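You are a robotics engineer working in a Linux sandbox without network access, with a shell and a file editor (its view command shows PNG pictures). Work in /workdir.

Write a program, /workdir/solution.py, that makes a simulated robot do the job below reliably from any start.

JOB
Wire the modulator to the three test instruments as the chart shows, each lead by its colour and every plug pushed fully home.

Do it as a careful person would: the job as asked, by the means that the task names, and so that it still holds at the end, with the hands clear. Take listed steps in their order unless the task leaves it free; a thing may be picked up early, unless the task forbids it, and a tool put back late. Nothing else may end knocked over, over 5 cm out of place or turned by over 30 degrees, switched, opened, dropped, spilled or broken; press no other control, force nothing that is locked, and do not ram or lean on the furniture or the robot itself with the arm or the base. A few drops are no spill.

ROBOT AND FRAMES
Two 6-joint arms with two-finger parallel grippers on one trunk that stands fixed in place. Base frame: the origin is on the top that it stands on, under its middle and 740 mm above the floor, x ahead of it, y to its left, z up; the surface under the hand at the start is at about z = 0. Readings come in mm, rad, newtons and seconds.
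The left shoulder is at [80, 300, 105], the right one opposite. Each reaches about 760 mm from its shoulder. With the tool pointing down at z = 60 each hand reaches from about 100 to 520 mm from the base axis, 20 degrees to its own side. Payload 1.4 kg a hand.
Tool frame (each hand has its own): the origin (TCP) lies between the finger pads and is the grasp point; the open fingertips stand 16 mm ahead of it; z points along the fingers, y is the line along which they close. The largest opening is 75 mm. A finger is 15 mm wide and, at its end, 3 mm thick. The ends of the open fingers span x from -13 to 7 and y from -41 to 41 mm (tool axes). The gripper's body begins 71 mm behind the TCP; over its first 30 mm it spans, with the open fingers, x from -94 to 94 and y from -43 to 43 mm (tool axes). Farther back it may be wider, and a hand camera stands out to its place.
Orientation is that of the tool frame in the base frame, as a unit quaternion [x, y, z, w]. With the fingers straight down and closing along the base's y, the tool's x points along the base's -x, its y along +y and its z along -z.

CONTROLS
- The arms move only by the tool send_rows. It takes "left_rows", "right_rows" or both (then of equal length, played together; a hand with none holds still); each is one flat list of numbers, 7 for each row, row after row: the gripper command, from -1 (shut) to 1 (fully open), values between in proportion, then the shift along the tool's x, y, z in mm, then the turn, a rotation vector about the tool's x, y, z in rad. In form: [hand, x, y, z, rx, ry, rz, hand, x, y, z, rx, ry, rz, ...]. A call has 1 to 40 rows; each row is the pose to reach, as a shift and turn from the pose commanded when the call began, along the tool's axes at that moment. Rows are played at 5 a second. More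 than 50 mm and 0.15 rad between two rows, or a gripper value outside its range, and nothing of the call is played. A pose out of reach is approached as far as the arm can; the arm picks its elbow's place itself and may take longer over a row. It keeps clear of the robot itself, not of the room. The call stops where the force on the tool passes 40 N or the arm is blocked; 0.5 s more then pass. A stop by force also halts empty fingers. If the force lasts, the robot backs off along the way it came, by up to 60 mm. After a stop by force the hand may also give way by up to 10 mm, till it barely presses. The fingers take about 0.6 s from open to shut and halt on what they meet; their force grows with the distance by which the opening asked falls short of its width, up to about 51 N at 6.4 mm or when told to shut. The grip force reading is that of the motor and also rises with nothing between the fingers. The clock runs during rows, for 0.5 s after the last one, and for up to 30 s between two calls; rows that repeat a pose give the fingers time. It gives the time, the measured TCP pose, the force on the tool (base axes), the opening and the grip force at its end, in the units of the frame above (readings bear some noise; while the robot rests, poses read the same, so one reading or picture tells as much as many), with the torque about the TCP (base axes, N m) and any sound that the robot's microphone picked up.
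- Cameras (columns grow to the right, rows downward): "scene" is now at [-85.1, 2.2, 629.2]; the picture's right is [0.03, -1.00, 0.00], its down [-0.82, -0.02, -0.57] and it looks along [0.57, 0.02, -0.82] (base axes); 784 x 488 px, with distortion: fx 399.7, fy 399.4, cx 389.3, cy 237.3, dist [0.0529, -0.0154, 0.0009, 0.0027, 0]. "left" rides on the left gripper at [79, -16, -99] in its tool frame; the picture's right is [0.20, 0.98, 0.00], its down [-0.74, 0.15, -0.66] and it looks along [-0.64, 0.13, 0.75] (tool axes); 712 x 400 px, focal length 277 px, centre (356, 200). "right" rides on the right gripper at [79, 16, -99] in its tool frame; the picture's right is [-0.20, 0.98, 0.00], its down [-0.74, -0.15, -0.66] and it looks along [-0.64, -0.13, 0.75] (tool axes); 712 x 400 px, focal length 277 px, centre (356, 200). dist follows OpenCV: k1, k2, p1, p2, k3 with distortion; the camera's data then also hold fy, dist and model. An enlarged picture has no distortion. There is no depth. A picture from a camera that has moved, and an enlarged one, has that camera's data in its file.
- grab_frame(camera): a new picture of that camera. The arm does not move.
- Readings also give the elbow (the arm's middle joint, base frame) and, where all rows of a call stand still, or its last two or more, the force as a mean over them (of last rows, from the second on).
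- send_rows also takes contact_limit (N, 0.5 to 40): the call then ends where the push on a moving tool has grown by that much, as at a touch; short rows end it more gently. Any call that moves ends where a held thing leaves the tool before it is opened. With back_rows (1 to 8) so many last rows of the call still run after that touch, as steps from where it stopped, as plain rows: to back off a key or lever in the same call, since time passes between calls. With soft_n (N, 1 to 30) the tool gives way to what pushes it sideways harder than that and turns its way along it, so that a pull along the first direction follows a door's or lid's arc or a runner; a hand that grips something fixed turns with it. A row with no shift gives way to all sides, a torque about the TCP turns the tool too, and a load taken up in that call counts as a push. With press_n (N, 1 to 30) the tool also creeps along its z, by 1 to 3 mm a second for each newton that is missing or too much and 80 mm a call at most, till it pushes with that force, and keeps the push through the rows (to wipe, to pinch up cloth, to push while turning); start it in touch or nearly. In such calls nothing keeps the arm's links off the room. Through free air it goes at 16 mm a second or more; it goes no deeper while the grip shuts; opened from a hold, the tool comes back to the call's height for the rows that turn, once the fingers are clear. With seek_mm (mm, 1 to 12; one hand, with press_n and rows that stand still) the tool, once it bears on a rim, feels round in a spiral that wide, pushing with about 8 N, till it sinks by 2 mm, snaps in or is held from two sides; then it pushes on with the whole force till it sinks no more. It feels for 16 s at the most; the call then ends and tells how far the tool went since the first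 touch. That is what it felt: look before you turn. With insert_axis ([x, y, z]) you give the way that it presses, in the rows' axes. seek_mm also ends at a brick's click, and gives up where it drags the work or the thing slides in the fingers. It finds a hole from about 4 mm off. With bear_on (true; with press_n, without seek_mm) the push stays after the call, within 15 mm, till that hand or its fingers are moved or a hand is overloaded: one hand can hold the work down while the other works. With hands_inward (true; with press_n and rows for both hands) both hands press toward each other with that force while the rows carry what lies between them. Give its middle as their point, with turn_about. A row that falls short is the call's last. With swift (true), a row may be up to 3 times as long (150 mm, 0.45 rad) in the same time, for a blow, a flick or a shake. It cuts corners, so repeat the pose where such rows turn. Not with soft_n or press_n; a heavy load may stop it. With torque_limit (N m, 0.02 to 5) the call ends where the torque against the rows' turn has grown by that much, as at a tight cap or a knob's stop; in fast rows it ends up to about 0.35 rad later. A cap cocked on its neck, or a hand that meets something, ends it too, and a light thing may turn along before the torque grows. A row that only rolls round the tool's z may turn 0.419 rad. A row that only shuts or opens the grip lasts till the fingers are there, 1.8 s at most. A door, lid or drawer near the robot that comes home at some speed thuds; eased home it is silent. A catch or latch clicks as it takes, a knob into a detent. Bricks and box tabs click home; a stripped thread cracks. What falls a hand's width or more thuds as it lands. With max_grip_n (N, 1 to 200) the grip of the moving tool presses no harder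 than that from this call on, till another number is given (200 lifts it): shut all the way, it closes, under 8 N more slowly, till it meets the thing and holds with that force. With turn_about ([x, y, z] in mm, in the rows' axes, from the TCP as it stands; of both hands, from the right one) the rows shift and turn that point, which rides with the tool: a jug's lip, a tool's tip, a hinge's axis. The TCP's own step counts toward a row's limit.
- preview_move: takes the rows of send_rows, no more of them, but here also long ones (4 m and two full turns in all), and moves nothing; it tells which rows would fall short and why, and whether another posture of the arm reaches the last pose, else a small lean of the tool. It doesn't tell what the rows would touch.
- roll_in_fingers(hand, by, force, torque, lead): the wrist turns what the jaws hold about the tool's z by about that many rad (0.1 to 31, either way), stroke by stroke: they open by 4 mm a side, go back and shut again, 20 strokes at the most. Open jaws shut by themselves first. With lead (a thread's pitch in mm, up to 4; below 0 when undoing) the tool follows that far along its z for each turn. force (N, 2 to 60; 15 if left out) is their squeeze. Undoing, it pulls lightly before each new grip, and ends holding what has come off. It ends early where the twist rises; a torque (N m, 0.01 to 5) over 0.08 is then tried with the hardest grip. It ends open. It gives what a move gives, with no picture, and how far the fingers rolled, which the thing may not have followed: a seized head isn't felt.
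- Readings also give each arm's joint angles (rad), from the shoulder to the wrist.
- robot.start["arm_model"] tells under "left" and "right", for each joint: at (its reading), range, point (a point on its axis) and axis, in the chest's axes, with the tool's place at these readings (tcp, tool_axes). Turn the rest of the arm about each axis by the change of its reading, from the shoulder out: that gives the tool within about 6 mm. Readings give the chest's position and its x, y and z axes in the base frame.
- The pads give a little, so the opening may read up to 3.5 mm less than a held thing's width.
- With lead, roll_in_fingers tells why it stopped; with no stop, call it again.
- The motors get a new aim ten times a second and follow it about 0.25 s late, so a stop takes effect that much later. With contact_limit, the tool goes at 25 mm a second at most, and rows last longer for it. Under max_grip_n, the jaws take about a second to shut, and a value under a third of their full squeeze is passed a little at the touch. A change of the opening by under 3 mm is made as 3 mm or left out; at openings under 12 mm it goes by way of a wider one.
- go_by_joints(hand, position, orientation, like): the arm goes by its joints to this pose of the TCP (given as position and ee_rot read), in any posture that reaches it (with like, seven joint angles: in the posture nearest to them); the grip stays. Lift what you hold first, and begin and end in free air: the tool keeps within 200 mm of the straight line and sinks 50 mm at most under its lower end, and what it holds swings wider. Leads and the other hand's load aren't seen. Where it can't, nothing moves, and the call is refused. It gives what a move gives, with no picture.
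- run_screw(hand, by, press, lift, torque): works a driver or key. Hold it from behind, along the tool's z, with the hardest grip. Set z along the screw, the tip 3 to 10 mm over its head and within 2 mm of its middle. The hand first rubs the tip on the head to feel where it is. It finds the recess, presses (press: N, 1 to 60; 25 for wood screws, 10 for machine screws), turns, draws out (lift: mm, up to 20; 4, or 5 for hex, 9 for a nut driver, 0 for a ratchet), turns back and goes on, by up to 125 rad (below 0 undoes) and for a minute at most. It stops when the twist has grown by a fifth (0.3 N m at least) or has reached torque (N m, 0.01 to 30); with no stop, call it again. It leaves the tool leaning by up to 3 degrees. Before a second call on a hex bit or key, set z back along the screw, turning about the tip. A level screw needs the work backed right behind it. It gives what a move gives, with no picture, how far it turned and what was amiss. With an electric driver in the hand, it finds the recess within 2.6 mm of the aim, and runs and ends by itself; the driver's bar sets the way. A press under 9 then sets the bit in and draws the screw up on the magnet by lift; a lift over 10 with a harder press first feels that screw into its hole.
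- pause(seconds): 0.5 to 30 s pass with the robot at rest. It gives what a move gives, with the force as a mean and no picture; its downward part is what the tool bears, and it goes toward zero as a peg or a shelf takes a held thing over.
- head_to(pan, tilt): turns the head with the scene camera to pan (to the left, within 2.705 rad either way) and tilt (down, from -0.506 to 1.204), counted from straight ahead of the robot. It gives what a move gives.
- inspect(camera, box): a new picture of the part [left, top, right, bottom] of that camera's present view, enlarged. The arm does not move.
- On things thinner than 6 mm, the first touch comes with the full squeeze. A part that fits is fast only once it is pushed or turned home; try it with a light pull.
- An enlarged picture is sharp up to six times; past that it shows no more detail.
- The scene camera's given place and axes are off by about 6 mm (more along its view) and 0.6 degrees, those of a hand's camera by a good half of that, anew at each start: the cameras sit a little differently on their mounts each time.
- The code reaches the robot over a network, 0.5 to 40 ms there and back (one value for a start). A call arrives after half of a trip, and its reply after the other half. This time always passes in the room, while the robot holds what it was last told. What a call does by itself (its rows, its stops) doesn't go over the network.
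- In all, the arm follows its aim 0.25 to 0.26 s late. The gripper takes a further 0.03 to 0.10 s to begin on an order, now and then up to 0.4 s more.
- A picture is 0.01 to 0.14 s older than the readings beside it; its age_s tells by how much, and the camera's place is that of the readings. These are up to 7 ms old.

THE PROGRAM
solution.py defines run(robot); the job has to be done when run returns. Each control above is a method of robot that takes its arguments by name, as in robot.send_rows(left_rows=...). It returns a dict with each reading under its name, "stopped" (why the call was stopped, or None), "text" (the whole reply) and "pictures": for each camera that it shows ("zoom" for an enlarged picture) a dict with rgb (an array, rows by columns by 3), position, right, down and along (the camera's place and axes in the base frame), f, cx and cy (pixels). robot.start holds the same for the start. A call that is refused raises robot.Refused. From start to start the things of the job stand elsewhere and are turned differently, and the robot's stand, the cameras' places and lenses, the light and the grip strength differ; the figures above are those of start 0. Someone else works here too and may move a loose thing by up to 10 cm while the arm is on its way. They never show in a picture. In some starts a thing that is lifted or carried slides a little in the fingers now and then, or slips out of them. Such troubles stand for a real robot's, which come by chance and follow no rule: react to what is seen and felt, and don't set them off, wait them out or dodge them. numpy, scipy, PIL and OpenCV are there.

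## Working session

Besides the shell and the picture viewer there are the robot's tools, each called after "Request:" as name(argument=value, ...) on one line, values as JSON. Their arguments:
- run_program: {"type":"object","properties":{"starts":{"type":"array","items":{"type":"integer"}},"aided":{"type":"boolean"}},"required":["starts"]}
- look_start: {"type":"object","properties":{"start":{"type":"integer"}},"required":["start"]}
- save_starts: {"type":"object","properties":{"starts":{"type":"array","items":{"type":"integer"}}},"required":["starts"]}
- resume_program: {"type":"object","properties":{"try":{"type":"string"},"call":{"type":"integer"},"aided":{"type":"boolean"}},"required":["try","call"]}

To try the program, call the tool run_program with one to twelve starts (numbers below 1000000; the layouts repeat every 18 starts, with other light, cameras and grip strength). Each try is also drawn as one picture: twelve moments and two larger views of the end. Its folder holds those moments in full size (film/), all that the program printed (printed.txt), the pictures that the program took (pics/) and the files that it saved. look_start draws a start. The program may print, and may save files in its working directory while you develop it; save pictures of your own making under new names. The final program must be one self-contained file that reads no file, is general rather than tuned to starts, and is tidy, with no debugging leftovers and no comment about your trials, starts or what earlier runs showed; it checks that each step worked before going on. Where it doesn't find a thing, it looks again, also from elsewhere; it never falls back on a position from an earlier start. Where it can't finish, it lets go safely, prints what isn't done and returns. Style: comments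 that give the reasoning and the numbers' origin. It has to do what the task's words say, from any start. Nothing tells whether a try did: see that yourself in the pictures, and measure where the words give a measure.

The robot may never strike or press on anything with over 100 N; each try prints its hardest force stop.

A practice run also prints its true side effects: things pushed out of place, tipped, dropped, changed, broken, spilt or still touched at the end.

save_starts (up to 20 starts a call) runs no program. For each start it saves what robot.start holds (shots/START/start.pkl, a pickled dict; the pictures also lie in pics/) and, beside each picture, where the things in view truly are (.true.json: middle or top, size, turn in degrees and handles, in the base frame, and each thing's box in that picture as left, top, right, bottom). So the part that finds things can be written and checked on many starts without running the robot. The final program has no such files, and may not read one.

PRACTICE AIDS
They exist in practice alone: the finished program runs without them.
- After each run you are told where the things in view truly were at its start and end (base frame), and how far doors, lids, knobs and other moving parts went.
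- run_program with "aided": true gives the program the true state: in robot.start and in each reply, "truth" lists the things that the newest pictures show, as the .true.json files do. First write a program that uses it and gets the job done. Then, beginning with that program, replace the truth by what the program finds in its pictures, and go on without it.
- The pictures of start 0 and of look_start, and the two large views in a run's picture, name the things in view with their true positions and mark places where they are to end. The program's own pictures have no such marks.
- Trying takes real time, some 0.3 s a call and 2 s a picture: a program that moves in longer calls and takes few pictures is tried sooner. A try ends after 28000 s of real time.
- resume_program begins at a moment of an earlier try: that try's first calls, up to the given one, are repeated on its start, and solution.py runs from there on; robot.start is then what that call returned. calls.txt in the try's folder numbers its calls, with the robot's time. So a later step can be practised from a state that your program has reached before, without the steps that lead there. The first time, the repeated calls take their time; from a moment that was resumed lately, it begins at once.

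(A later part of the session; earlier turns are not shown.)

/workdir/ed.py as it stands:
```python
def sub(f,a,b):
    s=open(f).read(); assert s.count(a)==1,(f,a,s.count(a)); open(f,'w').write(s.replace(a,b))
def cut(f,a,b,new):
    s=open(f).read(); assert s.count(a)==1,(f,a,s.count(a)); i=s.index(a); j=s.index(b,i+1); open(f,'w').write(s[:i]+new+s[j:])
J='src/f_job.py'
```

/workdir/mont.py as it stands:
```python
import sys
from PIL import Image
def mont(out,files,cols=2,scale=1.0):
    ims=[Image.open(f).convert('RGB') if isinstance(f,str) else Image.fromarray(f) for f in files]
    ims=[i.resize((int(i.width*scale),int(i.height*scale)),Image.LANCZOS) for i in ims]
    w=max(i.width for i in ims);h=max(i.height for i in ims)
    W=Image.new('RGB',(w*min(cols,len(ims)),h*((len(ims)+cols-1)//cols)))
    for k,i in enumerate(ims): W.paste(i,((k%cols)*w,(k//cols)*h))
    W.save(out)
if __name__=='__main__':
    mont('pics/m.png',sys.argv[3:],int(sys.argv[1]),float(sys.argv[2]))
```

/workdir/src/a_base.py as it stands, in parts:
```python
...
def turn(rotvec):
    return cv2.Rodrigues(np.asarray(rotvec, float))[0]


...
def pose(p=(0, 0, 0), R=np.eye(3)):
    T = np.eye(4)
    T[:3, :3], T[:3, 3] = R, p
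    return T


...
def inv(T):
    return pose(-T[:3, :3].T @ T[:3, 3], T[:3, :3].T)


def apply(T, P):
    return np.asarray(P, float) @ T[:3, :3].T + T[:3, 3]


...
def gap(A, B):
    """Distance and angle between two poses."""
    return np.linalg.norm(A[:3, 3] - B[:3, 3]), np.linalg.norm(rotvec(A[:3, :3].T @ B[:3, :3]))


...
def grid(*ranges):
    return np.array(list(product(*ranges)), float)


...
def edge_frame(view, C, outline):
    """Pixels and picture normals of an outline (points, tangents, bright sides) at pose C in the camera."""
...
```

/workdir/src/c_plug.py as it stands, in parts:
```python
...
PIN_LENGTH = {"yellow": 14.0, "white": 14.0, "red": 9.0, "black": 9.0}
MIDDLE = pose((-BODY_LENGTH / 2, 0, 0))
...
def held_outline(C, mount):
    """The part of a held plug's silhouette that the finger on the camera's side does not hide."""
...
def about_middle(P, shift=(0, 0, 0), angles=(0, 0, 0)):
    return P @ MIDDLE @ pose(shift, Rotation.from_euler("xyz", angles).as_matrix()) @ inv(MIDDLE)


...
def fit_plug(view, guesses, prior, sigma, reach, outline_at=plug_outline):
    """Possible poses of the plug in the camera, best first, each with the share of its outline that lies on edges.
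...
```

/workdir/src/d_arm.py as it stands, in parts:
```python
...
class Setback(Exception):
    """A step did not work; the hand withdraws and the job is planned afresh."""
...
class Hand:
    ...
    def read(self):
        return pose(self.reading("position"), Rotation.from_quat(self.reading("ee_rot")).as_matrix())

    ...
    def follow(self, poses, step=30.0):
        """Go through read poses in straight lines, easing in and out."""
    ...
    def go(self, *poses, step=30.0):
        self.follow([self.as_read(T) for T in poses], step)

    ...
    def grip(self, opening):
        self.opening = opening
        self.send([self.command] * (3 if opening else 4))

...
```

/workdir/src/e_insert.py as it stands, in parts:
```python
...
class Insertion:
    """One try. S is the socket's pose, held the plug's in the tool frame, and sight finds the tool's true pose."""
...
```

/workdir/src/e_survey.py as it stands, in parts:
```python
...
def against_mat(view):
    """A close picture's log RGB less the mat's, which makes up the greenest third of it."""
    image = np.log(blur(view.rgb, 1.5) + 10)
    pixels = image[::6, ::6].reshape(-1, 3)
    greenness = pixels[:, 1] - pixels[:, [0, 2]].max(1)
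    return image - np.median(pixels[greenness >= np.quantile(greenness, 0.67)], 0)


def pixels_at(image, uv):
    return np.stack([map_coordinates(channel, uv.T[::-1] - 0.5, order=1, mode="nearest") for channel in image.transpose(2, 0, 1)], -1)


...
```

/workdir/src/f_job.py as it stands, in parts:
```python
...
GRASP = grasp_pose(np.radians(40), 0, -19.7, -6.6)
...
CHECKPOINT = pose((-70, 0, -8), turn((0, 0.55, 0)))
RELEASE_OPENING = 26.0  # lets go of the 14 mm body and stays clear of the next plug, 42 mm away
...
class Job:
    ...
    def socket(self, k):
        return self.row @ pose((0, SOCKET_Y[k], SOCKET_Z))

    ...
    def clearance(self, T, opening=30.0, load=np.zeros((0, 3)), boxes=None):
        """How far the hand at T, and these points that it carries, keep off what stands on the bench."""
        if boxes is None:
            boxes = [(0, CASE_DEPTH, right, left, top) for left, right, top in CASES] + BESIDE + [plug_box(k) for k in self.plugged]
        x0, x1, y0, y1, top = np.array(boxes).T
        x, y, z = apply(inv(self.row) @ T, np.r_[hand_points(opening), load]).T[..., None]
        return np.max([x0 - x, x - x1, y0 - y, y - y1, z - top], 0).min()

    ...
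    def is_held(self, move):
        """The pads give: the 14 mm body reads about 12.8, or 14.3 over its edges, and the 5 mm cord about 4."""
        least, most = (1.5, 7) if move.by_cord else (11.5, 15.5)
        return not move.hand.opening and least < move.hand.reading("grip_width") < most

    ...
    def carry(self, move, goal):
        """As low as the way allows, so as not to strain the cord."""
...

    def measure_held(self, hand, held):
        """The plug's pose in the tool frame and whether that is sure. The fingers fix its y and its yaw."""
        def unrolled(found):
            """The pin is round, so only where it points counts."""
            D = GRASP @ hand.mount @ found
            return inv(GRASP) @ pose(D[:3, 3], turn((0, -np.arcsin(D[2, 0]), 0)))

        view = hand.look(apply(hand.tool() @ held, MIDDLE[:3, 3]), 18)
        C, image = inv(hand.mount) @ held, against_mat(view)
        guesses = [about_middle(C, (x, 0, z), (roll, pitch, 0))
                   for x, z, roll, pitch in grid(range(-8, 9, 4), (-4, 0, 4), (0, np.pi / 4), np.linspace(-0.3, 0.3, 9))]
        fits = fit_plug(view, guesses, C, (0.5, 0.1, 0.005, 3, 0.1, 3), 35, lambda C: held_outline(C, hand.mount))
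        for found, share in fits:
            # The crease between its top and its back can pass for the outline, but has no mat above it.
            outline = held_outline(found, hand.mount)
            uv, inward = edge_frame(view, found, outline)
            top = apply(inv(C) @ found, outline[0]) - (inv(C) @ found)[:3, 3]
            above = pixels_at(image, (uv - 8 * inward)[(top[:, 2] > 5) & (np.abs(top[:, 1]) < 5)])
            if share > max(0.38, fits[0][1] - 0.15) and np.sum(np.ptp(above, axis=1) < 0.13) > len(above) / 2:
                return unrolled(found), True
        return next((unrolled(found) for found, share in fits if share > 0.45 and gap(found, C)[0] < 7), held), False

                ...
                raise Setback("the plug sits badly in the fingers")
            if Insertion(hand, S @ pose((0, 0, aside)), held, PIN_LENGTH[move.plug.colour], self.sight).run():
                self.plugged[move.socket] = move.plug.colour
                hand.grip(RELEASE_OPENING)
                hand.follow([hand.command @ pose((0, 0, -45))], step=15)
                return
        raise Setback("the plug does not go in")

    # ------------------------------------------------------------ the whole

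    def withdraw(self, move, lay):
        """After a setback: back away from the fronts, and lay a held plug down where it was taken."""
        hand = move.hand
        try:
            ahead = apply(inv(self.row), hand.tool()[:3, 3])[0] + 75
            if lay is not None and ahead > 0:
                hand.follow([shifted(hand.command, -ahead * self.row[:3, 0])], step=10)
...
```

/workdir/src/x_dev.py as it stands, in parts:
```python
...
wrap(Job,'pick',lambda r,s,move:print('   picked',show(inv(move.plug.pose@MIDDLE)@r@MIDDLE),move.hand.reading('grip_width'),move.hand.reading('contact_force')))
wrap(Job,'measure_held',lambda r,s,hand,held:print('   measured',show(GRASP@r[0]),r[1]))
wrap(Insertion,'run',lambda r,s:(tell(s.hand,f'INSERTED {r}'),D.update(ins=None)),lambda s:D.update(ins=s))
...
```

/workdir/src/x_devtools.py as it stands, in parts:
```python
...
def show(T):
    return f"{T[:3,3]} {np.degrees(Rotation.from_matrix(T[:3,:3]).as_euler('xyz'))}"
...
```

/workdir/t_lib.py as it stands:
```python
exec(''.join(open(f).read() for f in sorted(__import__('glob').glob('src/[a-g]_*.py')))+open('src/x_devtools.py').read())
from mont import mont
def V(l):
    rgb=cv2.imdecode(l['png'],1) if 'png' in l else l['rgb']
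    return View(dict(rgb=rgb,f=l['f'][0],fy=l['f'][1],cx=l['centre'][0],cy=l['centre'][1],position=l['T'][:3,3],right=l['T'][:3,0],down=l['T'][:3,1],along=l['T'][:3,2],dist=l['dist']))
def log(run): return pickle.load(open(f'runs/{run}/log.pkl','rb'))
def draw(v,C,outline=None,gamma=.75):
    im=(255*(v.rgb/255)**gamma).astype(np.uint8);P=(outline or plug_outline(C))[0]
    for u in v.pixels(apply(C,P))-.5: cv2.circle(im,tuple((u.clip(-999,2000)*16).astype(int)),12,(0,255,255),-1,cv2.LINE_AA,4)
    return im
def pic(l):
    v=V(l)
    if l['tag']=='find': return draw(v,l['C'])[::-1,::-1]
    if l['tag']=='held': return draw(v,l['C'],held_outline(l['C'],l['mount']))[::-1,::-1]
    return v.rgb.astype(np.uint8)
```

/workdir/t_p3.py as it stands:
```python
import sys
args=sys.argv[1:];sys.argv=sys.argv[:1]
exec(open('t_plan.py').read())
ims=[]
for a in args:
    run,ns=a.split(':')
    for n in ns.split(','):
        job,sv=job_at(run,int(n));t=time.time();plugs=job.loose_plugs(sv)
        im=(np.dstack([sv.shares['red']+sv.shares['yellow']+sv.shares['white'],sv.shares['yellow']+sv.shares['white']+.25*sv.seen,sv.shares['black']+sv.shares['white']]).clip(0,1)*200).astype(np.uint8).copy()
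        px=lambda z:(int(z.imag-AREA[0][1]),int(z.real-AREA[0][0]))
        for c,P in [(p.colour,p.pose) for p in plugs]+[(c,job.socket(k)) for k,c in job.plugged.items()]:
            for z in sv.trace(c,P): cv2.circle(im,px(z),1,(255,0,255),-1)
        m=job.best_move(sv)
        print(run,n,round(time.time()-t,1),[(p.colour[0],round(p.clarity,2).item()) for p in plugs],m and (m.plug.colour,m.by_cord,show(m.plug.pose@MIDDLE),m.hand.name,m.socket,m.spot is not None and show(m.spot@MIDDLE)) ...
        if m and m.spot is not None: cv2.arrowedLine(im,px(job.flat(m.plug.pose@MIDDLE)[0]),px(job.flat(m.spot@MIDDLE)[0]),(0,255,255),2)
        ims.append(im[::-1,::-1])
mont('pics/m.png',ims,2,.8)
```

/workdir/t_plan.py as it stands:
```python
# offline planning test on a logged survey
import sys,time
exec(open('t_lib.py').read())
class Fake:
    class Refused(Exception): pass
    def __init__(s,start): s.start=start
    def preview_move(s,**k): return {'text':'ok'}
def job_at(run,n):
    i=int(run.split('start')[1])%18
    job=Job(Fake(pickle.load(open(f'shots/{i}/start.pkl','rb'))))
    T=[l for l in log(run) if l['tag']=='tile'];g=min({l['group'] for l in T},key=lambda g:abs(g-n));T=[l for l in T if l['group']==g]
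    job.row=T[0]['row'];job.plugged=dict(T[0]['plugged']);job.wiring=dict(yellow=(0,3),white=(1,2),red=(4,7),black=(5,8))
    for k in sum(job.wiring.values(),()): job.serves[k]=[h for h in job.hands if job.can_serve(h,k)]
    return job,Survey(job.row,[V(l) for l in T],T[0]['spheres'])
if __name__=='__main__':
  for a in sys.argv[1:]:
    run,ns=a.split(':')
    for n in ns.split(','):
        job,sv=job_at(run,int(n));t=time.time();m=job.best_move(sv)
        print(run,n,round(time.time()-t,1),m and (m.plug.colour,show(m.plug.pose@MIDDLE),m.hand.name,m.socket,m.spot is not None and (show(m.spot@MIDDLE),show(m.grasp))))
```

View /workdir/pics/m.png

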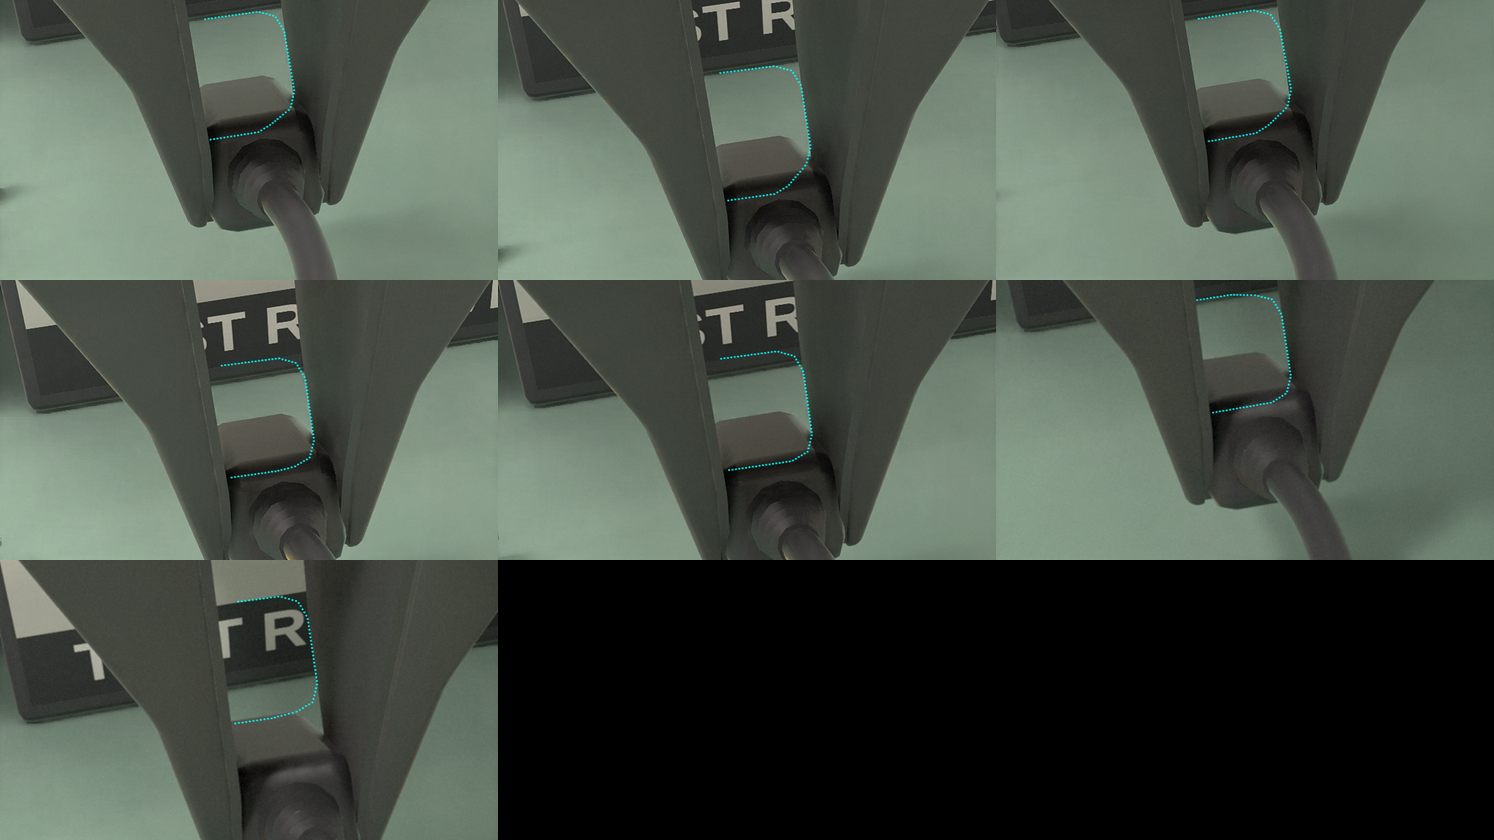

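```bash
cd /workdir; cat > t_h.py <<'E'
import sys
exec(open('t_lib.py').read())
for run in sys.argv[1:]:
  for l in log(run):
    if l['tag']!='held': continue
    v=V(l);mount=l['mount'];C=inv(mount)@inv(GRASP);image=against_mat(v)
    guesses = [about_middle(C, (x, 0, z), (roll, pitch, 0)) for x, z, roll, pitch in grid(range(-8, 9, 4), (-4, 0, 4), (0, np.pi / 4), np.linspace(-0.3, 0.3, 9))]
    fits=fit_plug(v,guesses,C,(0.5,0.1,0.005,3,0.1,3),35,lambda C:held_outline(C,mount))
    out=[];seen=[]
    for found,share in fits:
        if any(gap(found,F)[0]<1.5 for F in seen): continue
        seen.append(found)
        outline = held_outline(found, mount)
        uv, inward = edge_frame(v, found, outline)
        top = apply(inv(C) @ found, outline[0]) - (inv(C) @ found)[:3, 3]
        m=(top[:, 2] > 5) & (np.abs(top[:, 1]) < 5)
        a,b = (pixels_at(image, (uv + d * inward)[m]) for d in (-8,12))
        D=GRASP@mount@found
        out.append(f"x{D[0,3]:.1f} z{D[2,3]:.1f} p{-np.degrees(np.arcsin(D[2,0])):.0f} s{share:.2f} a{np.median(np.ptp(a,axis=1)):.2f}/{np.median(a[:,1]):.1f} b{np.median(np.ptp(b,axis=1)):.2f}/{np.median(b[:,1]):.1f}" if m.any() else '-')
    print(run[1:],l['n'],l['name'][0],' | '.join(out[:3]),flush=True)
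E
time python3 t_h.py 022_start4 022_start1 022_start9 022_start12 021_start3 021_start9 021_start12 021_start4 020_start0 020_start3
```

```text
22_start4 91 y x-3.0 z-0.3 p-1 s0.59 a0.01/-0.1 b0.65/-0.1 | x11.1 z2.4 p17 s0.52 a0.28/-1.1 b0.02/-0.3 | x-1.5 z-0.6 p-1 s0.46 a0.01/-0.1 b0.65/-0.1
22_start4 146 b x-2.2 z-0.2 p-0 s0.61 a0.01/-0.2 b0.17/-0.5 | x10.5 z2.9 p18 s0.50 a0.21/-0.5 b0.03/-0.4 | x-0.1 z-4.6 p8 s0.35 a0.17/-0.6 b0.18/-0.6
22_start4 196 b x11.8 z1.8 p17 s0.60 a0.07/-1.2 b0.02/-0.3 | x12.6 z6.7 p6 s0.58 a0.11/-1.2 b0.02/-0.3 | x0.5 z-0.9 p-1 s0.51 a0.02/-0.1 b0.16/-0.6
22_start4 228 b x10.5 z1.8 p19 s0.47 a0.06/-1.3 b0.02/-0.3 | x1.1 z-1.9 p-0 s0.35 a0.09/-0.4 b0.19/-0.7 | x-0.1 z-0.8 p-2 s0.33 a0.01/-0.1 b0.19/-0.7
22_start4 244 b x11.0 z1.7 p18 s0.57 a0.07/-1.2 b0.02/-0.3 | x-1.7 z-1.0 p0 s0.56 a0.02/-0.1 b0.15/-0.5 | x-0.4 z-2.2 p2 s0.44 a0.05/-0.2 b0.15/-0.5
22_start4 280 b x12.8 z4.8 p7 s0.60 a0.11/-1.3 b0.11/-1.2 | x9.6 z5.2 p8 s0.51 a0.10/-1.3 b0.11/-1.2 | x10.3 z3.7 p11 s0.41 a0.10/-1.3 b0.11/-1.2
22_start4 333 b x12.7 z4.5 p5 s0.47 a0.11/-1.2 b0.04/-1.1 | x11.4 z1.4 p17 s0.41 a0.11/-1.4 b0.11/-1.2 | x-0.6 z-0.5 p-2 s0.36 a0.01/-0.2 b0.19/-0.7
22_start4 437 b x-1.1 z-1.3 p7 s0.69 a0.02/-0.2 b0.15/-0.4 | x-0.7 z0.2 p3 s0.45 a0.02/-0.2 b0.05/-0.2
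22_start4 491 y x-2.5 z-0.5 p-1 s0.62 a0.01/-0.1 b0.62/-0.2 | x-1.7 z-5.8 p11 s0.36 a0.74/-0.2 b1.07/-0.1 | x-1.3 z-2.4 p2 s0.33 a0.68/-0.1 b0.76/-0.1
22_start4 528 r x-2.7 z-0.7 p-1 s0.58 a0.01/-0.2 b0.48/-0.4 | x-1.1 z-4.1 p6 s0.38 a0.48/-0.4 b0.51/-0.4 | x-1.2 z-2.1 p1 s0.26 a0.43/-0.3 b0.48/-0.4
22_start4 564 r x4.0 z-6.1 p9 s0.55 a0.38/-0.4 b0.51/-0.8 | x0.2 z-0.8 p-1 s0.53 a0.01/-0.1 b0.51/-0.5
22_start4 612 w x0.7 z-0.3 p-1 s0.70 a0.02/-0.1 b0.22/-0.0 | x12.7 z6.2 p6 s0.65 a0.21/-0.5 b0.04/-0.3 | x2.6 z-1.6 p1 s0.55 a0.17/0.1 b0.23/0.0
22_start4 674 w x2.8 z-1.3 p-1 s0.51 a0.01/-0.1 b0.21/0.1
22_start1 52 r x-2.2 z-0.4 p-0 s0.60 a0.02/-0.2 b0.64/-0.7 | x-1.1 z-7.0 p14 s0.27 a0.57/-0.7 b1.35/-1.0
22_start1 88 r x-2.3 z-0.1 p-1 s0.67 a0.01/-0.2 b0.52/-0.4 | x-0.4 z-1.3 p0 s0.36 a0.27/-0.3 b0.59/-0.4 | x-1.8 z-2.9 p5 s0.32 a0.52/-0.4 b0.76/-0.4
22_start1 127 w x-0.3 z-0.3 p-1 s0.58 a0.02/-0.2 b0.19/-0.0 | x2.2 z-0.7 p-2 s0.56 a0.02/-0.2 b0.19/-0.0 | x2.4 z-4.6 p8 s0.48 a0.19/-0.1 b0.17/-0.3
22_start1 172 w x-0.5 z-0.1 p-1 s0.65 a0.01/-0.1 b0.22/0.0 | x1.9 z-0.7 p2 s0.53 a0.01/-0.1 b0.22/0.0 | x4.1 z-0.9 p-2 s0.49 a0.01/-0.1 b0.22/0.0
22_start1 214 b x-0.3 z-0.1 p-2 s0.61 a0.01/-0.2 b0.21/-0.6 | x0.7 z-1.3 p0 s0.47 a0.12/-0.4 b0.20/-0.6 | x0.6 z-2.9 p4 s0.42 a0.21/-0.6 b0.21/-0.6
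22_start1 248 b x12.0 z5.7 p6 s0.61 a0.11/-1.2 b0.02/-0.3 | x0.0 z-0.6 p-1 s0.56 a0.02/-0.1 b0.19/-0.6 | x-0.0 z-2.9 p4 s0.47 a0.19/-0.6 b0.19/-0.7
22_start1 282 b x12.3 z6.3 p4 s0.53 a0.03/-1.2 b0.01/-0.3 | x10.6 z2.5 p16 s0.50 a0.04/-1.3 b0.01/-0.3 | x-0.0 z-0.6 p-1 s0.41 a0.01/-0.1 b0.17/-0.6
22_start1 326 b x-0.0 z-0.6 p-2 s0.38 a0.01/-0.1 b0.17/-0.5 | x10.4 z3.5 p8 s0.37 a0.09/-1.3 b0.09/-1.2
22_start1 328 b x-0.1 z-0.7 p0 s0.41 a0.02/-0.1 b0.17/-0.7
22_start1 378 b x-0.6 z-1.0 p0 s0.57 a0.01/-0.1 b0.18/-0.5 | x-0.9 z-2.5 p5 s0.45 a0.18/-0.5 b0.18/-0.5
22_start1 414 y x-0.7 z-0.7 p-0 s0.68 a0.01/-0.2 b0.61/-0.2 | x1.5 z-1.1 p-1 s0.63 a0.01/-0.2 b0.61/-0.2
22_start1 450 y x-0.5 z0.5 p-2 s0.64 a0.02/-0.1 b0.71/-0.0 | x1.8 z0.2 p-3 s0.60 a0.02/-0.1 b0.71/-0.0 | x12.9 z7.7 p3 s0.53 a0.23/-0.4 b0.21/-0.4
22_start9 206 r x-1.6 z-0.6 p-0 s0.63 a0.01/-0.1 b0.60/-0.6 | x-1.4 z-7.9 p17 s0.52 a0.58/-0.6 b1.05/-1.0
22_start9 247 r x-2.4 z-0.3 p-0 s0.57 a0.01/-0.1 b0.72/-0.7 | x-1.7 z-2.3 p4 s0.46 a0.73/-0.7 b0.52/-0.7
22_start9 292 y x0.0 z-0.4 p-1 s0.55 a0.01/-0.1 b0.81/-0.0 | x0.1 z-2.9 p5 s0.50 a0.81/-0.0 b0.81/-0.0
22_start9 447 y x-5.3 z1.6 p-5 s0.54 a0.01/-0.1 b0.80/-0.2 | x-1.7 z1.0 p-4 s0.41 a0.01/-0.1 b0.82/-0.2 | x-4.6 z-6.0 p12 s0.32 a0.51/-0.6 b1.49/-0.7
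22_start9 485 y x-0.4 z1.6 p-7 s0.41 a0.02/-0.2 b0.86/-0.2 | x-2.0 z-5.3 p10 s0.38 a0.62/-0.4 b0.86/-0.7 | x-2.7 z1.8 p-6 s0.35 a0.02/-0.2 b0.81/-0.2
22_start9 619 w x0.7 z-0.4 p-2 s0.55 a0.01/-0.0 b0.23/0.1 | x1.1 z-2.3 p3 s0.43 a0.23/0.1 b0.22/0.2 | x3.3 z-1.8 p-0 s0.34 a0.16/0.1 b0.23/0.1
22_start9 705 w x1.4 z-0.9 p-0 s0.62 a0.01/-0.1 b0.20/0.0 | x1.4 z-3.6 p6 s0.42 a0.20/0.0 b0.19/-0.1
22_start9 760 b x-1.4 z0.2 p-4 s0.57 a0.01/-0.2 b0.20/-0.6 | x-1.1 z-2.0 p1 s0.52 a0.20/-0.6 b0.20/-0.7
22_start12 58 r x-2.9 z-0.5 p1 s0.62 a0.01/-0.1 b0.47/-0.5 | x-2.6 z-3.7 p8 s0.49 a0.40/-0.5 b0.29/-0.6
22_start12 95 y x-0.9 z-0.5 p-0 s0.62 a0.02/-0.1 b0.69/-0.1 | x0.1 z-3.8 p7 s0.52 a0.68/-0.1 b0.69/-0.1
22_start12 130 r x-1.6 z-0.2 p-1 s0.61 a0.01/-0.1 b0.58/-0.5 | x-0.9 z-4.1 p8 s0.41 a0.55/-0.5 b0.56/-0.6
22_start12 192 y x0.5 z-0.1 p-2 s0.66 a0.01/-0.2 b0.87/-0.1 | x12.5 z7.0 p4 s0.56 a0.36/-1.0 b0.01/-0.3 | x2.7 z-1.5 p-0 s0.39 a0.59/-0.0 b0.93/-0.0
22_start12 240 w x-1.3 z0.4 p-2 s0.67 a0.01/-0.2 b0.21/0.0 | x0.4 z0.0 p-0 s0.50 a0.02/-0.2 b0.21/0.0 | x0.3 z-2.4 p4 s0.44 a0.21/0.0 b0.20/0.0
22_start12 309 w x-1.0 z-0.6 p1 s0.64 a0.02/-0.1 b0.20/0.2 | x0.5 z-1.5 p2 s0.53 a0.03/-0.1 b0.20/0.1 | x0.5 z-3.3 p6 s0.49 a0.20/0.2 b0.18/0.0
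22_start12 383 b x-0.7 z-1.6 p6 s0.65 a0.02/-0.1 b0.12/-0.3 | x-0.4 z0.2 p2 s0.46 a0.01/-0.1 b0.01/-0.1
21_start3 122 y x0.6 z-0.4 p-1 s0.53 a0.01/-0.1 b0.69/-0.0 | x1.0 z-3.9 p8 s0.47 a0.61/-0.1 b0.59/-0.1
21_start3 181 y x-0.2 z0.7 p-2 s0.60 a0.01/-0.1 b0.76/-0.0 | x1.9 z0.3 p-3 s0.55 a0.01/-0.1 b0.76/-0.0 | x1.8 z-1.7 p2 s0.41 a0.76/-0.0 b0.85/0.1
21_start3 216 b x-3.6 z-0.3 p0 s0.62 a0.03/-0.1 b0.21/-0.6 | x-3.7 z-4.6 p11 s0.50 a0.21/-0.6 b0.20/-0.6 | x2.8 z-4.3 p5 s0.39 a0.21/-0.5 b0.21/-0.6
21_start3 244 b x-3.7 z-0.3 p-0 s0.64 a0.02/-0.2 b0.20/-0.5 | x-3.0 z-5.7 p12 s0.44 a0.20/-0.6 b0.21/-1.2
21_start3 274 b x-3.7 z-0.3 p-0 s0.63 a0.02/-0.2 b0.20/-0.5 | x-3.2 z-5.7 p12 s0.43 a0.20/-0.6 b0.22/-1.2
21_start3 315 r x-1.4 z-0.6 p0 s0.67 a0.01/-0.1 b0.69/-0.6 | x0.3 z-1.8 p2 s0.57 a0.47/-0.3 b0.67/-0.6
21_start3 350 r x-7.3 z-0.1 p-2 s0.75 a0.01/-0.1 b0.49/-0.5 | x11.1 z3.9 p7 s0.54 a0.24/-0.4 b0.02/-0.2 | x-7.5 z-3.1 p6 s0.48 a0.43/-0.5 b0.45/-0.5
21_start3 390 b x11.3 z3.6 p7 s0.63 a0.21/-0.4 b0.02/-0.3 | x-3.4 z-1.7 p0 s0.58 a0.01/-0.1 b0.18/-0.4 | x9.1 z2.9 p10 s0.37 a0.21/-0.4 b0.02/-0.3
21_start3 427 w x-0.5 z-0.2 p0 s0.71 a0.01/-0.3 b0.22/0.1 | x1.3 z-0.5 p-1 s0.54 a0.01/-0.3 b0.22/0.1
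21_start3 467 b x0.1 z-0.4 p-0 s0.60 a0.02/-0.2 b0.21/-0.5 | x7.2 z5.7 p9 s0.50 a0.12/-1.3 b0.12/-1.2 | x0.4 z-5.6 p12 s0.47 a0.20/-0.6 b0.22/-1.3
21_start3 532 w x0.2 z-0.1 p-0 s0.65 a0.02/-0.1 b0.21/0.2 | x2.2 z-0.5 p-1 s0.50 a0.02/-0.1 b0.21/0.1 | x5.1 z-0.9 p-3 s0.40 a0.02/-0.1 b0.21/0.1
21_start9 53 r x-0.0 z0.5 p-2 s0.54 a0.01/-0.1 b0.62/-0.6 | x0.6 z-3.8 p6 s0.35 a0.63/-0.6 b0.65/-0.6 | x-0.4 z-1.9 p3 s0.35 a0.61/-0.6 b0.63/-0.6
21_start9 113 r x-3.1 z0.1 p-3 s0.65 a0.02/0.0 b0.70/-0.7 | x-2.5 z-3.1 p4 s0.49 a0.68/-0.7 b0.52/-0.7 | x-2.0 z-5.1 p8 s0.39 a0.54/-0.7 b0.58/-0.7
21_start9 161 b x-1.2 z0.2 p-6 s0.56 a0.02/-0.2 b0.20/-0.7 | x-0.3 z-3.0 p2 s0.47 a0.20/-0.7 b0.20/-0.7 | x11.5 z4.6 p7 s0.43 a0.02/-0.4 b0.01/-0.3
21_start9 207 y x-4.0 z-0.6 p-0 s0.60 a0.01/-0.1 b0.67/-0.2 | x-3.5 z-5.3 p11 s0.44 a0.40/-0.4 b0.38/-0.5 | x9.5 z3.4 p16 s0.32 a0.23/-1.1 b0.02/-0.2
21_start9 250 y x-4.8 z-0.4 p-0 s0.60 a0.01/-0.0 b0.86/-0.1 | x-3.4 z-2.9 p4 s0.42 a0.88/-0.1 b0.93/0.0 | x-4.2 z-5.1 p10 s0.41 a0.91/-0.1 b0.98/0.0
21_start9 319 w x0.2 z-0.2 p-1 s0.63 a0.01/0.0 b0.22/0.1 | x1.8 z-1.6 p1 s0.45 a0.18/0.2 b0.22/0.1
21_start12 55 r x-3.7 z-0.7 p1 s0.59 a0.01/-0.1 b0.44/-0.5 | x-3.6 z-4.0 p9 s0.48 a0.34/-0.5 b0.29/-0.5 | x-3.1 z-2.2 p3 s0.25 a0.46/-0.5 b0.30/-0.5
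21_start12 91 y x-0.8 z-0.3 p-1 s0.61 a0.02/-0.1 b0.70/-0.1 | x0.5 z-3.1 p5 s0.47 a0.70/-0.1 b0.67/-0.1
21_start12 126 r x-1.9 z-0.2 p-1 s0.61 a0.01/-0.1 b0.55/-0.5 | x-1.3 z-4.7 p9 s0.50 a0.54/-0.6 b0.59/-0.6 | x-1.1 z-2.4 p4 s0.44 a0.56/-0.5 b0.49/-0.6
21_start12 186 y x-0.2 z-0.4 p-1 s0.69 a0.01/-0.1 b0.86/-0.1 | x1.3 z-0.7 p-2 s0.61 a0.01/-0.1 b0.85/-0.1 | x11.2 z3.1 p15 s0.52 a0.27/-1.1 b0.01/-0.3
21_start12 226 w x-0.9 z-0.6 p-1 s0.59 a0.01/-0.2 b0.20/0.1 | x11.4 z6.2 p5 s0.58 a0.16/-0.8 b0.02/-0.4 | x0.7 z-1.1 p1 s0.45 a0.01/-0.2 b0.20/0.1
21_start12 299 w x-0.4 z-1.0 p2 s0.60 a0.02/-0.1 b0.20/0.2 | x1.1 z-3.6 p7 s0.54 a0.20/0.2 b0.18/-0.0 | x1.2 z-1.2 p1 s0.49 a0.02/-0.1 b0.20/0.2
21_start12 338 b x-1.3 z-0.6 p-1 s0.63 a0.00/-0.2 b0.15/-0.5 | x-0.0 z-1.7 p0 s0.27 a0.06/-0.3 b0.15/-0.5
21_start4 84 b x12.5 z7.5 p4 s0.68 a0.23/-0.4 b0.03/-0.5 | x-3.8 z-0.7 p-0 s0.64 a0.01/-0.1 b0.16/-0.5 | x9.9 z2.1 p19 s0.46 a0.22/-0.4 b0.02/-0.3
21_start4 119 b x-2.1 z1.1 p-8 s0.65 a0.03/-0.1 b0.19/-0.9 | x10.7 z1.9 p18 s0.44 a0.06/-1.2 b0.01/-0.2
21_start4 135 b x-1.7 z-0.8 p0 s0.55 a0.02/-0.1 b0.13/-0.5 | x0.4 z-2.1 p2 s0.46 a0.08/-0.3 b0.13/-0.5 | x-0.9 z-6.1 p12 s0.41 a0.13/-0.5 b0.19/-1.2
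21_start4 168 y x-2.7 z0.1 p-1 s0.66 a0.01/-0.1 b0.64/-0.1 | x-1.4 z-5.2 p10 s0.41 a0.53/-0.3 b0.74/-0.4 | x10.0 z2.9 p17 s0.39 a0.28/-1.1 b0.02/-0.3
21_start4 226 r x3.6 z-0.5 p-2 s0.60 a0.01/-0.2 b0.54/-0.5 | x3.7 z-2.6 p3 s0.42 a0.59/-0.5 b0.52/-0.5
21_start4 262 y x1.0 z-0.6 p-1 s0.69 a0.01/-0.1 b0.69/-0.2 | x3.0 z-5.2 p9 s0.52 a0.63/-0.2 b0.80/-0.1 | x2.9 z-2.0 p1 s0.52 a0.53/-0.0 b0.69/-0.2
21_start4 297 w x0.8 z0.1 p-2 s0.72 a0.01/-0.1 b0.22/-0.0 | x2.8 z-1.2 p-0 s0.55 a0.16/0.1 b0.22/0.1 | x5.9 z-0.6 p-4 s0.47 a0.01/-0.1 b0.22/-0.0
21_start4 361 w x1.7 z-0.8 p-1 s0.57 a0.01/-0.1 b0.20/0.1 | x1.6 z-3.9 p7 s0.47 a0.20/0.2 b0.19/0.1
20_start0 51 r x0.4 z-0.6 p-0 s0.61 a0.01/-0.1 b0.52/-0.5 | x11.5 z3.4 p15 s0.50 a0.18/-0.7 b0.02/-0.3 | x2.0 z-3.5 p5 s0.32 a0.50/-0.5 b0.49/-0.5
20_start0 91 r x-0.7 z-0.9 p2 s0.64 a0.01/-0.1 b0.47/-0.4 | x-1.0 z-3.7 p9 s0.55 a0.40/-0.4 b0.34/-0.5
20_start0 128 w x0.3 z-0.0 p-1 s0.63 a0.01/-0.2 b0.20/0.0 | x3.2 z-0.8 p2 s0.59 a0.01/-0.2 b0.20/0.0 | x3.6 z-3.6 p5 s0.51 a0.20/-0.0 b0.18/-0.3
20_start0 156 w x2.4 z1.3 p-6 s0.65 a0.01/-0.3 b0.22/-0.1 | x3.0 z-1.6 p1 s0.43 a0.22/-0.1 b0.21/-0.2 | x10.4 z3.6 p7 s0.41 a0.32/-1.0 b0.02/-0.3
20_start0 217 y x-0.0 z-0.8 p0 s0.63 a0.02/-0.3 b0.66/-0.3 | x2.4 z-1.8 p1 s0.51 a0.02/-0.3 b0.61/-0.3
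20_start0 257 y x-0.5 z-4.0 p-0 s0.72 a0.02/-0.1 b0.76/-0.1 | x9.4 z-0.9 p19 s0.49 a0.21/-0.4 b0.03/-0.3 | x10.9 z3.6 p7 s0.40 a0.21/-0.4 b0.03/-0.3
20_start0 259 y x-0.6 z-4.0 p-0 s0.72 a0.02/-0.0 b0.75/-0.1
20_start0 297 b x-4.0 z-0.4 p-0 s0.66 a0.02/-0.1 b0.15/-0.5 | x-3.6 z-3.5 p7 s0.49 a0.15/-0.5 b0.15/-0.6 | x10.5 z2.4 p17 s0.47 a0.08/-1.2 b0.02/-0.3
20_start0 332 b x-1.6 z0.1 p-2 s0.63 a0.01/-0.0 b0.17/-0.4 | x-2.0 z-7.2 p16 s0.51 a0.17/-0.5 b0.24/-0.9 | x-0.8 z-2.0 p3 s0.43 a0.17/-0.4 b0.17/-0.5
20_start3 53 w x1.4 z-0.8 p1 s0.55 a0.01/-0.1 b0.22/0.2 | x0.3 z0.2 p-7 s0.41 a0.01/-0.1 b0.22/0.2 | x-1.3 z0.7 p-11 s0.34 a0.01/-0.1 b0.22/0.2
20_start3 92 w x-2.1 z0.1 p0 s0.64 a0.02/-0.1 b0.20/0.2 | x0.1 z-0.3 p-0 s0.45 a0.02/-0.1 b0.21/0.2 | x-3.7 z0.5 p1 s0.30 a0.02/-0.1 b0.20/0.2
20_start3 94 w x-1.9 z0.1 p0 s0.65 a0.02/-0.0 b0.19/0.2 | x-3.4 z0.5 p1 s0.30 a0.02/0.0 b0.19/0.2 | x0.2 z-4.0 p7 s0.11 a0.19/0.3 b0.20/0.3
20_start3 96 w x-2.1 z0.1 p0 s0.60 a0.25/0.4 b0.19/0.2 | x-4.4 z0.8 p1 s0.39 a0.24/0.3 b0.19/0.2 | x-0.6 z-3.9 p7 s0.11 a0.20/0.3 b0.21/0.4
20_start3 134 b x-3.4 z-0.5 p1 s0.64 a0.02/-0.0 b0.20/-0.5 | x-2.5 z-3.5 p6 s0.41 a0.20/-0.5 b0.20/-0.5 | x-2.1 z-1.7 p1 s0.31 a0.13/-0.3 b0.20/-0.5
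20_start3 169 b x-3.9 z-0.6 p0 s0.63 a0.01/-0.0 b0.18/-0.4 | x-2.9 z-2.7 p5 s0.46 a0.18/-0.4 b0.19/-0.4 | x-3.7 z-5.6 p12 s0.43 a0.19/-0.4 b0.23/-0.9
20_start3 211 r x-3.5 z-0.4 p-0 s0.65 a0.01/-0.0 b0.47/-0.4 | x-3.4 z-2.6 p5 s0.41 a0.46/-0.4 b0.46/-0.4 | x-3.5 z-7.5 p17 s0.39 a0.51/-0.4 b0.96/-0.9
real	0m41.250s
user	0m40.965s
sys	0m0.400s
```

```bash
cd /workdir; python3 - <<'E'
from ed import *
cut(J,'    def measure_held(self, hand, held):','    # ------------------------------------------------------------ the whole','''    def measure_held(self, hand):
        """The plug's pose in the tool frame, or None. The fingers fix its y and its yaw."""
        view = hand.look((hand.tool() @ inv(GRASP) @ MIDDLE)[:3, 3], 18)
        C, image = inv(GRASP @ hand.mount), against_mat(view)
        guesses = [about_middle(C, (x, 0, z), (roll, pitch, 0))
                   for x, z, roll, pitch in grid(range(-8, 9, 4), (-4, 0, 4), (0, np.pi / 4), np.linspace(-0.3, 0.3, 9))]
        for found, share in fit_plug(view, guesses, C, (0.5, 0.1, 0.005, 3, 0.1, 3), 35, lambda C: held_outline(C, hand.mount)):
            # A crease of the body or the gap between the fingers can pass for the outline. Only the true top
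            # edge has the mat's hue above it and another below; the cases mirror that hue, but are much darker.
            D, outline = inv(C) @ found, held_outline(found, hand.mount)
            _, y, z = (outline[0] @ D[:3, :3].T).T
            uv, inward = edge_frame(view, found, outline)
            above, below = (pixels_at(image, (uv + d * inward)[(z > 5) & (np.abs(y) < 5)]) for d in (-8, 12))
            edge = (np.ptp(above, axis=1) < 0.06) & (above[:, 1] > -0.8) & (np.ptp(below, axis=1) > 0.09)
            if share > 0.35 and edge.sum() > len(edge) / 2:
                # The pin is round, so only where it points counts.
                return inv(GRASP) @ pose(D[:3, 3], turn((0, -np.arcsin(D[2, 0]), 0)))
        return None

    def plug_in(self, move):
        hand, S = move.hand, self.socket(move.socket)
        held = inv(GRASP)
        self.carry(move, S @ CHECKPOINT @ GRASP)
        # A second and a third try aim a little off, in case the pin is not quite where it is measured.
        for attempt, aside in enumerate((0, 0.9, -0.9)):
            # A cord on the mat behind the plug spoils the picture; then it is taken from elsewhere.
            for step, (x, y) in enumerate(((0, 0), (-12, 12), (-12, -12))):
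                if attempt or step:
                    hand.go(S @ pose((x, y, 0)) @ CHECKPOINT @ GRASP, step=20)
                measured = self.measure_held(hand)
                if measured is not None:
                    held = measured
                    break
            if not self.is_held(move) or self.clearance(S @ inv(held), 14) < 1 or gap(GRASP @ held, np.eye(4))[1] > 0.33:
                raise Setback("the plug sits badly in the fingers")
            if Insertion(hand, S @ pose((0, 0, aside)), held, PIN_LENGTH[move.plug.colour], self.sight).run():
                self.plugged[move.socket] = move.plug.colour
                hand.grip(RELEASE_OPENING)
                hand.follow([hand.command @ pose((0, 0, -45))], step=15)
                return
        raise Setback("the plug does not go in")

''')
sub('src/x_dev.py',"lambda r,s,hand,held:print('   measured',show(GRASP@r[0]),r[1]))","lambda r,s,hand:print('   measured',*((show(GRASP@r),True) if r is not None else ('NONE',))))")
E
cat > t_h.py <<'E'
import sys
exec(open('t_lib.py').read())
class H:
    def tool(s): return np.eye(4)
    def look(s,*a): return s.v
for run in sys.argv[1:]:
  out=[]
  for l in log(run):
    if l['tag']!='held': continue
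    h=H();h.v=V(l);h.mount=l['mount'];r=Job.measure_held(None,h)
    D=None if r is None else GRASP@r
    out.append(f"{l['n']}{l['name'][0]}:"+('NONE' if r is None else f"{D[0,3]:.1f},{D[2,3]:.1f},{-np.degrees(np.arcsin(D[2,0])):.0f}"))
  print(run,*out,flush=True)
E
python3 t_h.py 022_start4 022_start1 022_start9 022_start12 021_start3 021_start9 021_start12 021_start4 020_start0 020_start3; grep -h "grip_width" runs/022_start*/replies.txt | grep -o "grip_width: [0-9.]*" | sort | uniq -c | sort -k3 -n | head -20; grep -rh -o "grip_width: 0[0-9.]*" runs/*/replies.txt runs/*/printed.txt | sort | uniq -c
```

```text
022_start4 91y:-3.0,-0.3,-1 146b:-2.2,-0.2,-0 196b:0.5,-0.9,-1 228b:NONE 244b:-1.7,-1.0,0 280b:-1.8,-0.3,-2 333b:-0.6,-0.5,-2 437b:-1.1,-1.3,7 491y:-2.5,-0.5,-1 528r:-2.7,-0.7,-1 564r:0.2,-0.8,-1 612w:0.7,-0.3,-1 674w:2.8,-1.3,-1
022_start1 52r:-2.2,-0.4,-0 88r:-2.3,-0.1,-1 127w:-0.3,-0.3,-1 172w:-0.5,-0.1,-1 214b:-0.3,-0.1,-2 248b:0.0,-0.6,-1 282b:-0.0,-0.6,-1 326b:-0.0,-0.6,-2 328b:-0.1,-0.7,0 378b:-0.6,-1.0,0 414y:-0.7,-0.7,-0 450y:-0.5,0.5,-2
022_start9 206r:-1.6,-0.6,-0 247r:-2.4,-0.3,-0 292y:0.0,-0.4,-1 447y:-5.3,1.6,-5 485y:-0.4,1.6,-7 619w:0.7,-0.4,-2 705w:1.4,-0.9,-0 760b:-1.4,0.2,-4
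022_start12 58r:-2.9,-0.5,1 95y:-0.9,-0.5,-0 130r:-1.6,-0.2,-1 192y:0.5,-0.1,-2 240w:-1.3,0.4,-2 309w:-1.0,-0.6,1 383b:-0.7,-1.6,6
021_start3 122y:0.6,-0.4,-1 181y:-0.2,0.7,-2 216b:-3.6,-0.3,0 244b:-3.7,-0.3,-0 274b:-3.7,-0.3,-0 315r:-1.4,-0.6,0 350r:-7.3,-0.1,-2 390b:-3.4,-1.7,0 427w:-0.5,-0.2,0 467b:0.1,-0.4,-0 532w:0.2,-0.1,-0
021_start9 53r:-0.0,0.5,-2 113r:-3.1,0.1,-3 161b:-1.2,0.2,-6 207y:-4.0,-0.6,-0 250y:-4.8,-0.4,-0 319w:0.2,-0.2,-1
021_start12 55r:-3.7,-0.7,1 91y:-0.8,-0.3,-1 126r:-1.9,-0.2,-1 186y:-0.2,-0.4,-1 226w:-0.9,-0.6,-1 299w:-0.4,-1.0,2 338b:-1.3,-0.6,-1
021_start4 84b:-3.8,-0.7,-0 119b:-2.1,1.1,-8 135b:-1.7,-0.8,0 168y:-2.7,0.1,-1 226r:3.6,-0.5,-2 262y:1.0,-0.6,-1 297w:0.8,0.1,-2 361w:1.7,-0.8,-1
020_start0 51r:0.4,-0.6,-0 91r:-0.7,-0.9,2 128w:0.3,-0.0,-1 156w:2.4,1.3,-6 217y:-0.0,-0.8,0 257y:-0.5,-4.0,-0 259y:-0.6,-4.0,-0 297b:-4.0,-0.4,-0 332b:-1.6,0.1,-2
020_start3 53w:1.4,-0.8,1 92w:-2.1,0.1,0 94w:-1.9,0.1,0 96w:NONE 134b:-3.4,-0.5,1 169b:-3.9,-0.6,0 211r:-3.5,-0.4,-0
      2 grip_width: 1.5
      2 grip_width: 2.0
      1 grip_width: 2.1
      3 grip_width: 2.2
      2 grip_width: 2.7
      2 grip_width: 3.0
     14 grip_width: 12.5
    193 grip_width: 12.6
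    325 grip_width: 12.7
     13 grip_width: 12.8
    104 grip_width: 12.9
     27 grip_width: 13.0
     19 grip_width: 14.3
     39 grip_width: 14.4
      1 grip_width: 22.4
     30 grip_width: 22.6
     29 grip_width: 22.8
     12 grip_width: 22.9
      3 grip_width: 23.0
      7 grip_width: 23.2
```

```bash
cd /workdir; ./brief.sh 022_start9 022_start12; python3 t_p3.py 022_start9:770 022_start12:400
```

```text
##### 022_start9
loose(8) y[316 163]/57/0.96 y[290 -296]/-73/0.95 w[105 -145]/-68/0.77 w[165 304]/60/0.63 r[306 289]/67/0.91 r[251 -163]/-68/0.90 b[183 -228]/-70/0.85 b[-8 135]/-175/0.81 
cpu 3.1 # 92
==CORD white 1.0 right [127.6 155.3] 81.8° -> [249.2 -51.8] 106.3° grasp [-21.7 0 10.3] [180 28.6 180] # 92 t 36.9
touched [127.3 148 16.8] [-179.9 28.8 -98.1] F [-1.7 -2.1 13.9] # 98
The white cord: the fingers did not close on it alone
==CORD white 1.0 right [132.1 184.4] 88.8° -> [249.4 -16.8] 108.2° grasp [-21.7 0 10.3] [180 28.6 180] # 145 t 61.8
touched [132 175.9 16.8] [180 28.6 -91.4] F [-1.9 -8.9 15.4] # 152
The white cord: the fingers did not close on it alone
== yellow 0.97 right [315.5 162.8] 57.6° -> [230.1 168.3] 71.8° grasp [-23 0 13.1] [180 34.4 180] # 176 t 87.9
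loose(8) y[289 -290]/-75/0.95 y[230 158]/67/0.36 # 195
== red 0.89 left [306.3 289.2] 66.6° -> 4 # 197 t 113.3
loose(7) r[254 -197]/-23/0.96 # 237
== red 0.96 right [254.2 -196.8] -22.7° -> 7 # 238 t 154.6
== yellow 0.96 right [288.3 -289.4] -75.2° -> 3 # 283 t 195.6
loose(5) y[216 134]/126/0.22 # 330
== yellow 0.22 left [215.6 133.9] 125.9° -> [290.4 268.1] 53.8° grasp [-14 0 12] [180 0 -0] # 346 t 243.3
loose(5) y[292 263]/82/0.91 # 365
== yellow 0.91 left [292.1 262.9] 82.3° -> [250.5 293.2] 53.8° grasp [-18 0 13.2] [180 14.3 180] # 384 t 272.7
loose(5) y[255 288]/90/0.88 # 403
== yellow 0.88 left [254.6 288.2] 90.5° -> [290.4 268.1] 53.8° grasp [-18 0 13.2] [180 14.3 180] # 418 t 297.4
loose(5) y[294 263]/69/0.88 # 437
== yellow 0.88 left [294.3 263.3] 69.1° -> 0 # 438 t 322.9
picked [0.4 6.7 -0] 0.9° 14.4 [1 -1.3 0.1]
measured [-5.3 -0.4 1.6] [0 -4.7 0] True
pushed False [3.8 -0.2 -0.7] [-0.4 1.3 -0.1] F [-1.6 -0.1 3.1] # 480
comes away True [-2.5 -0.9 -0.6] [-0.2 0.3 -0.2] F [0.5 -0.2 0.4] # 482
INSERTED False [-11.2 0.2 3.9] [-0.2 -1.6 -0.1] F [1.9 0 1.5] # 483
measured [-4.7 -0.4 2.1] [0 -5.1 0] True
== white 0.83 left [105.9 -145.4] -73.9° -> [208.9 -156.6] -54.2° grasp [-18 0 13.2] [180 14.3 180] # 536 t 392.5
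loose(4) w[163 297]/67/0.78 w[218 -155]/-53/0.77 # 555
==CORD white 1.0 left [149 116.2] 93.3° -> [289.4 -16.9] 115.2° grasp [-11.6 -0 9.8] [180 8.6 -0] # 587 t 418.7
touched [148.8 118.4 18.9] [179.8 8.4 93.2] F [0.4 2.6 14] # 592
picked 0° 0° 3.0 [5.1 0.6 10.8]
loose(4) w[214 -303]/-91/0.78 w[219 123]/100/0.50 # 607
== white 0.78 left [214.3 -303.4] -90.8° -> 2 # 610 t 457.1
== white 0.58 right [215 127.9] 104.8° -> [250.3 243.2] 35.8° grasp [-23 0 13.1] [180 34.4 180] # 676 t 508.0
loose(3) w[258 242]/37/0.86 # 695
== white 0.86 left [257.9 241.7] 37.3° -> 1 # 696 t 536.4
== black 0.88 left [183.2 -227.6] -71.6° -> 5 # 751 t 575.6
loose(1) b[-11 136]/-113/0.86 # 791
Not done: no black plug in socket [9], counted from the left.
##### 022_start12
loose(8) y[310 66]/66/0.93 y[263 -392]/-76/0.88 w[122 45]/81/0.89 w[211 -404]/-58/0.84 r[290 -218]/-53/0.91 r[191 232]/81/0.89 b[138 199]/74/0.98 b[180 -259]/-62/0.89 # 4
== red 0.91 right [290.5 -217.8] -52.9° -> 7 # 49 t 31.7
loose(7) r[192 193]/81/0.95 # 81
== yellow 0.93 right [310 66.2] 66.1° -> 3 # 86 t 66.6
loose(6) y[263 -390]/-82/0.87 # 120
== red 0.96 right [191.9 190.4] 81.4° -> 4 # 121 t 105.5
== yellow 0.86 right [263.2 -389.9] -81.2° -> [222.9 -275.2] -91.1° grasp [-18 0 13.2] [180 14.3 180] # 169 t 144.4
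loose(5) y[231 -280]/-61/0.94 # 182
== yellow 0.94 left [231 -279.6] -61° -> 0 # 183 t 168.1
== white 0.86 right [211.4 -404.7] -58.3° -> 2 # 231 t 216.9
loose(3) w[112 36]/51/0.82 # 264
== white 0.82 right [112.4 36] 51.4° -> [210.3 100.1] 16.9° grasp [-14 0 12] [180 0 180] # 285 t 257.1
loose(3) w[217 98]/17/0.88 # 298
== white 0.88 right [217 97.9] 17.2° -> 1 # 300 t 279.6
==CORD black 1.0 right [128.2 164.6] 75.9° -> [228.2 -5.3] 118.4° grasp [-21.7 0 10.3] [180 28.6 180] # 359 t 318.5
touched [126 157.2 21.2] [180 28.8 -104.1] F [-0.1 -6.5 8.9] # 364
picked 0° 0° 2.1 [0 -0.8 11.5]
loose(2) b[185 -283]/-28/0.88 b[219 44]/109/0.88 # 371
== black 0.88 right [218.9 43.6] 109° -> 5 # 374 t 350.0
measured [-0.7 -0.1 -1.6] [0 6.3 0] True
loose(1) b[186 -288]/-6/0.94 # 411
loose(1) b[-33 80]/-8/0.33 # 431
Not done: no black plug in socket [9], counted from the left.
022_start9 770 0.8 [] ('black', True, '[120.3 180.3   7. ] [  0.    0.  145.8]', 'left', None, '[289.2 -51.9   7. ] [  0.    0.  126.7]')
022_start12 400 0.7 [('b', 0.94)] ('black', False, '[ 185.6 -288.5    7. ] [ 0.   0.  -6.3]', 'right', 8, False)
```

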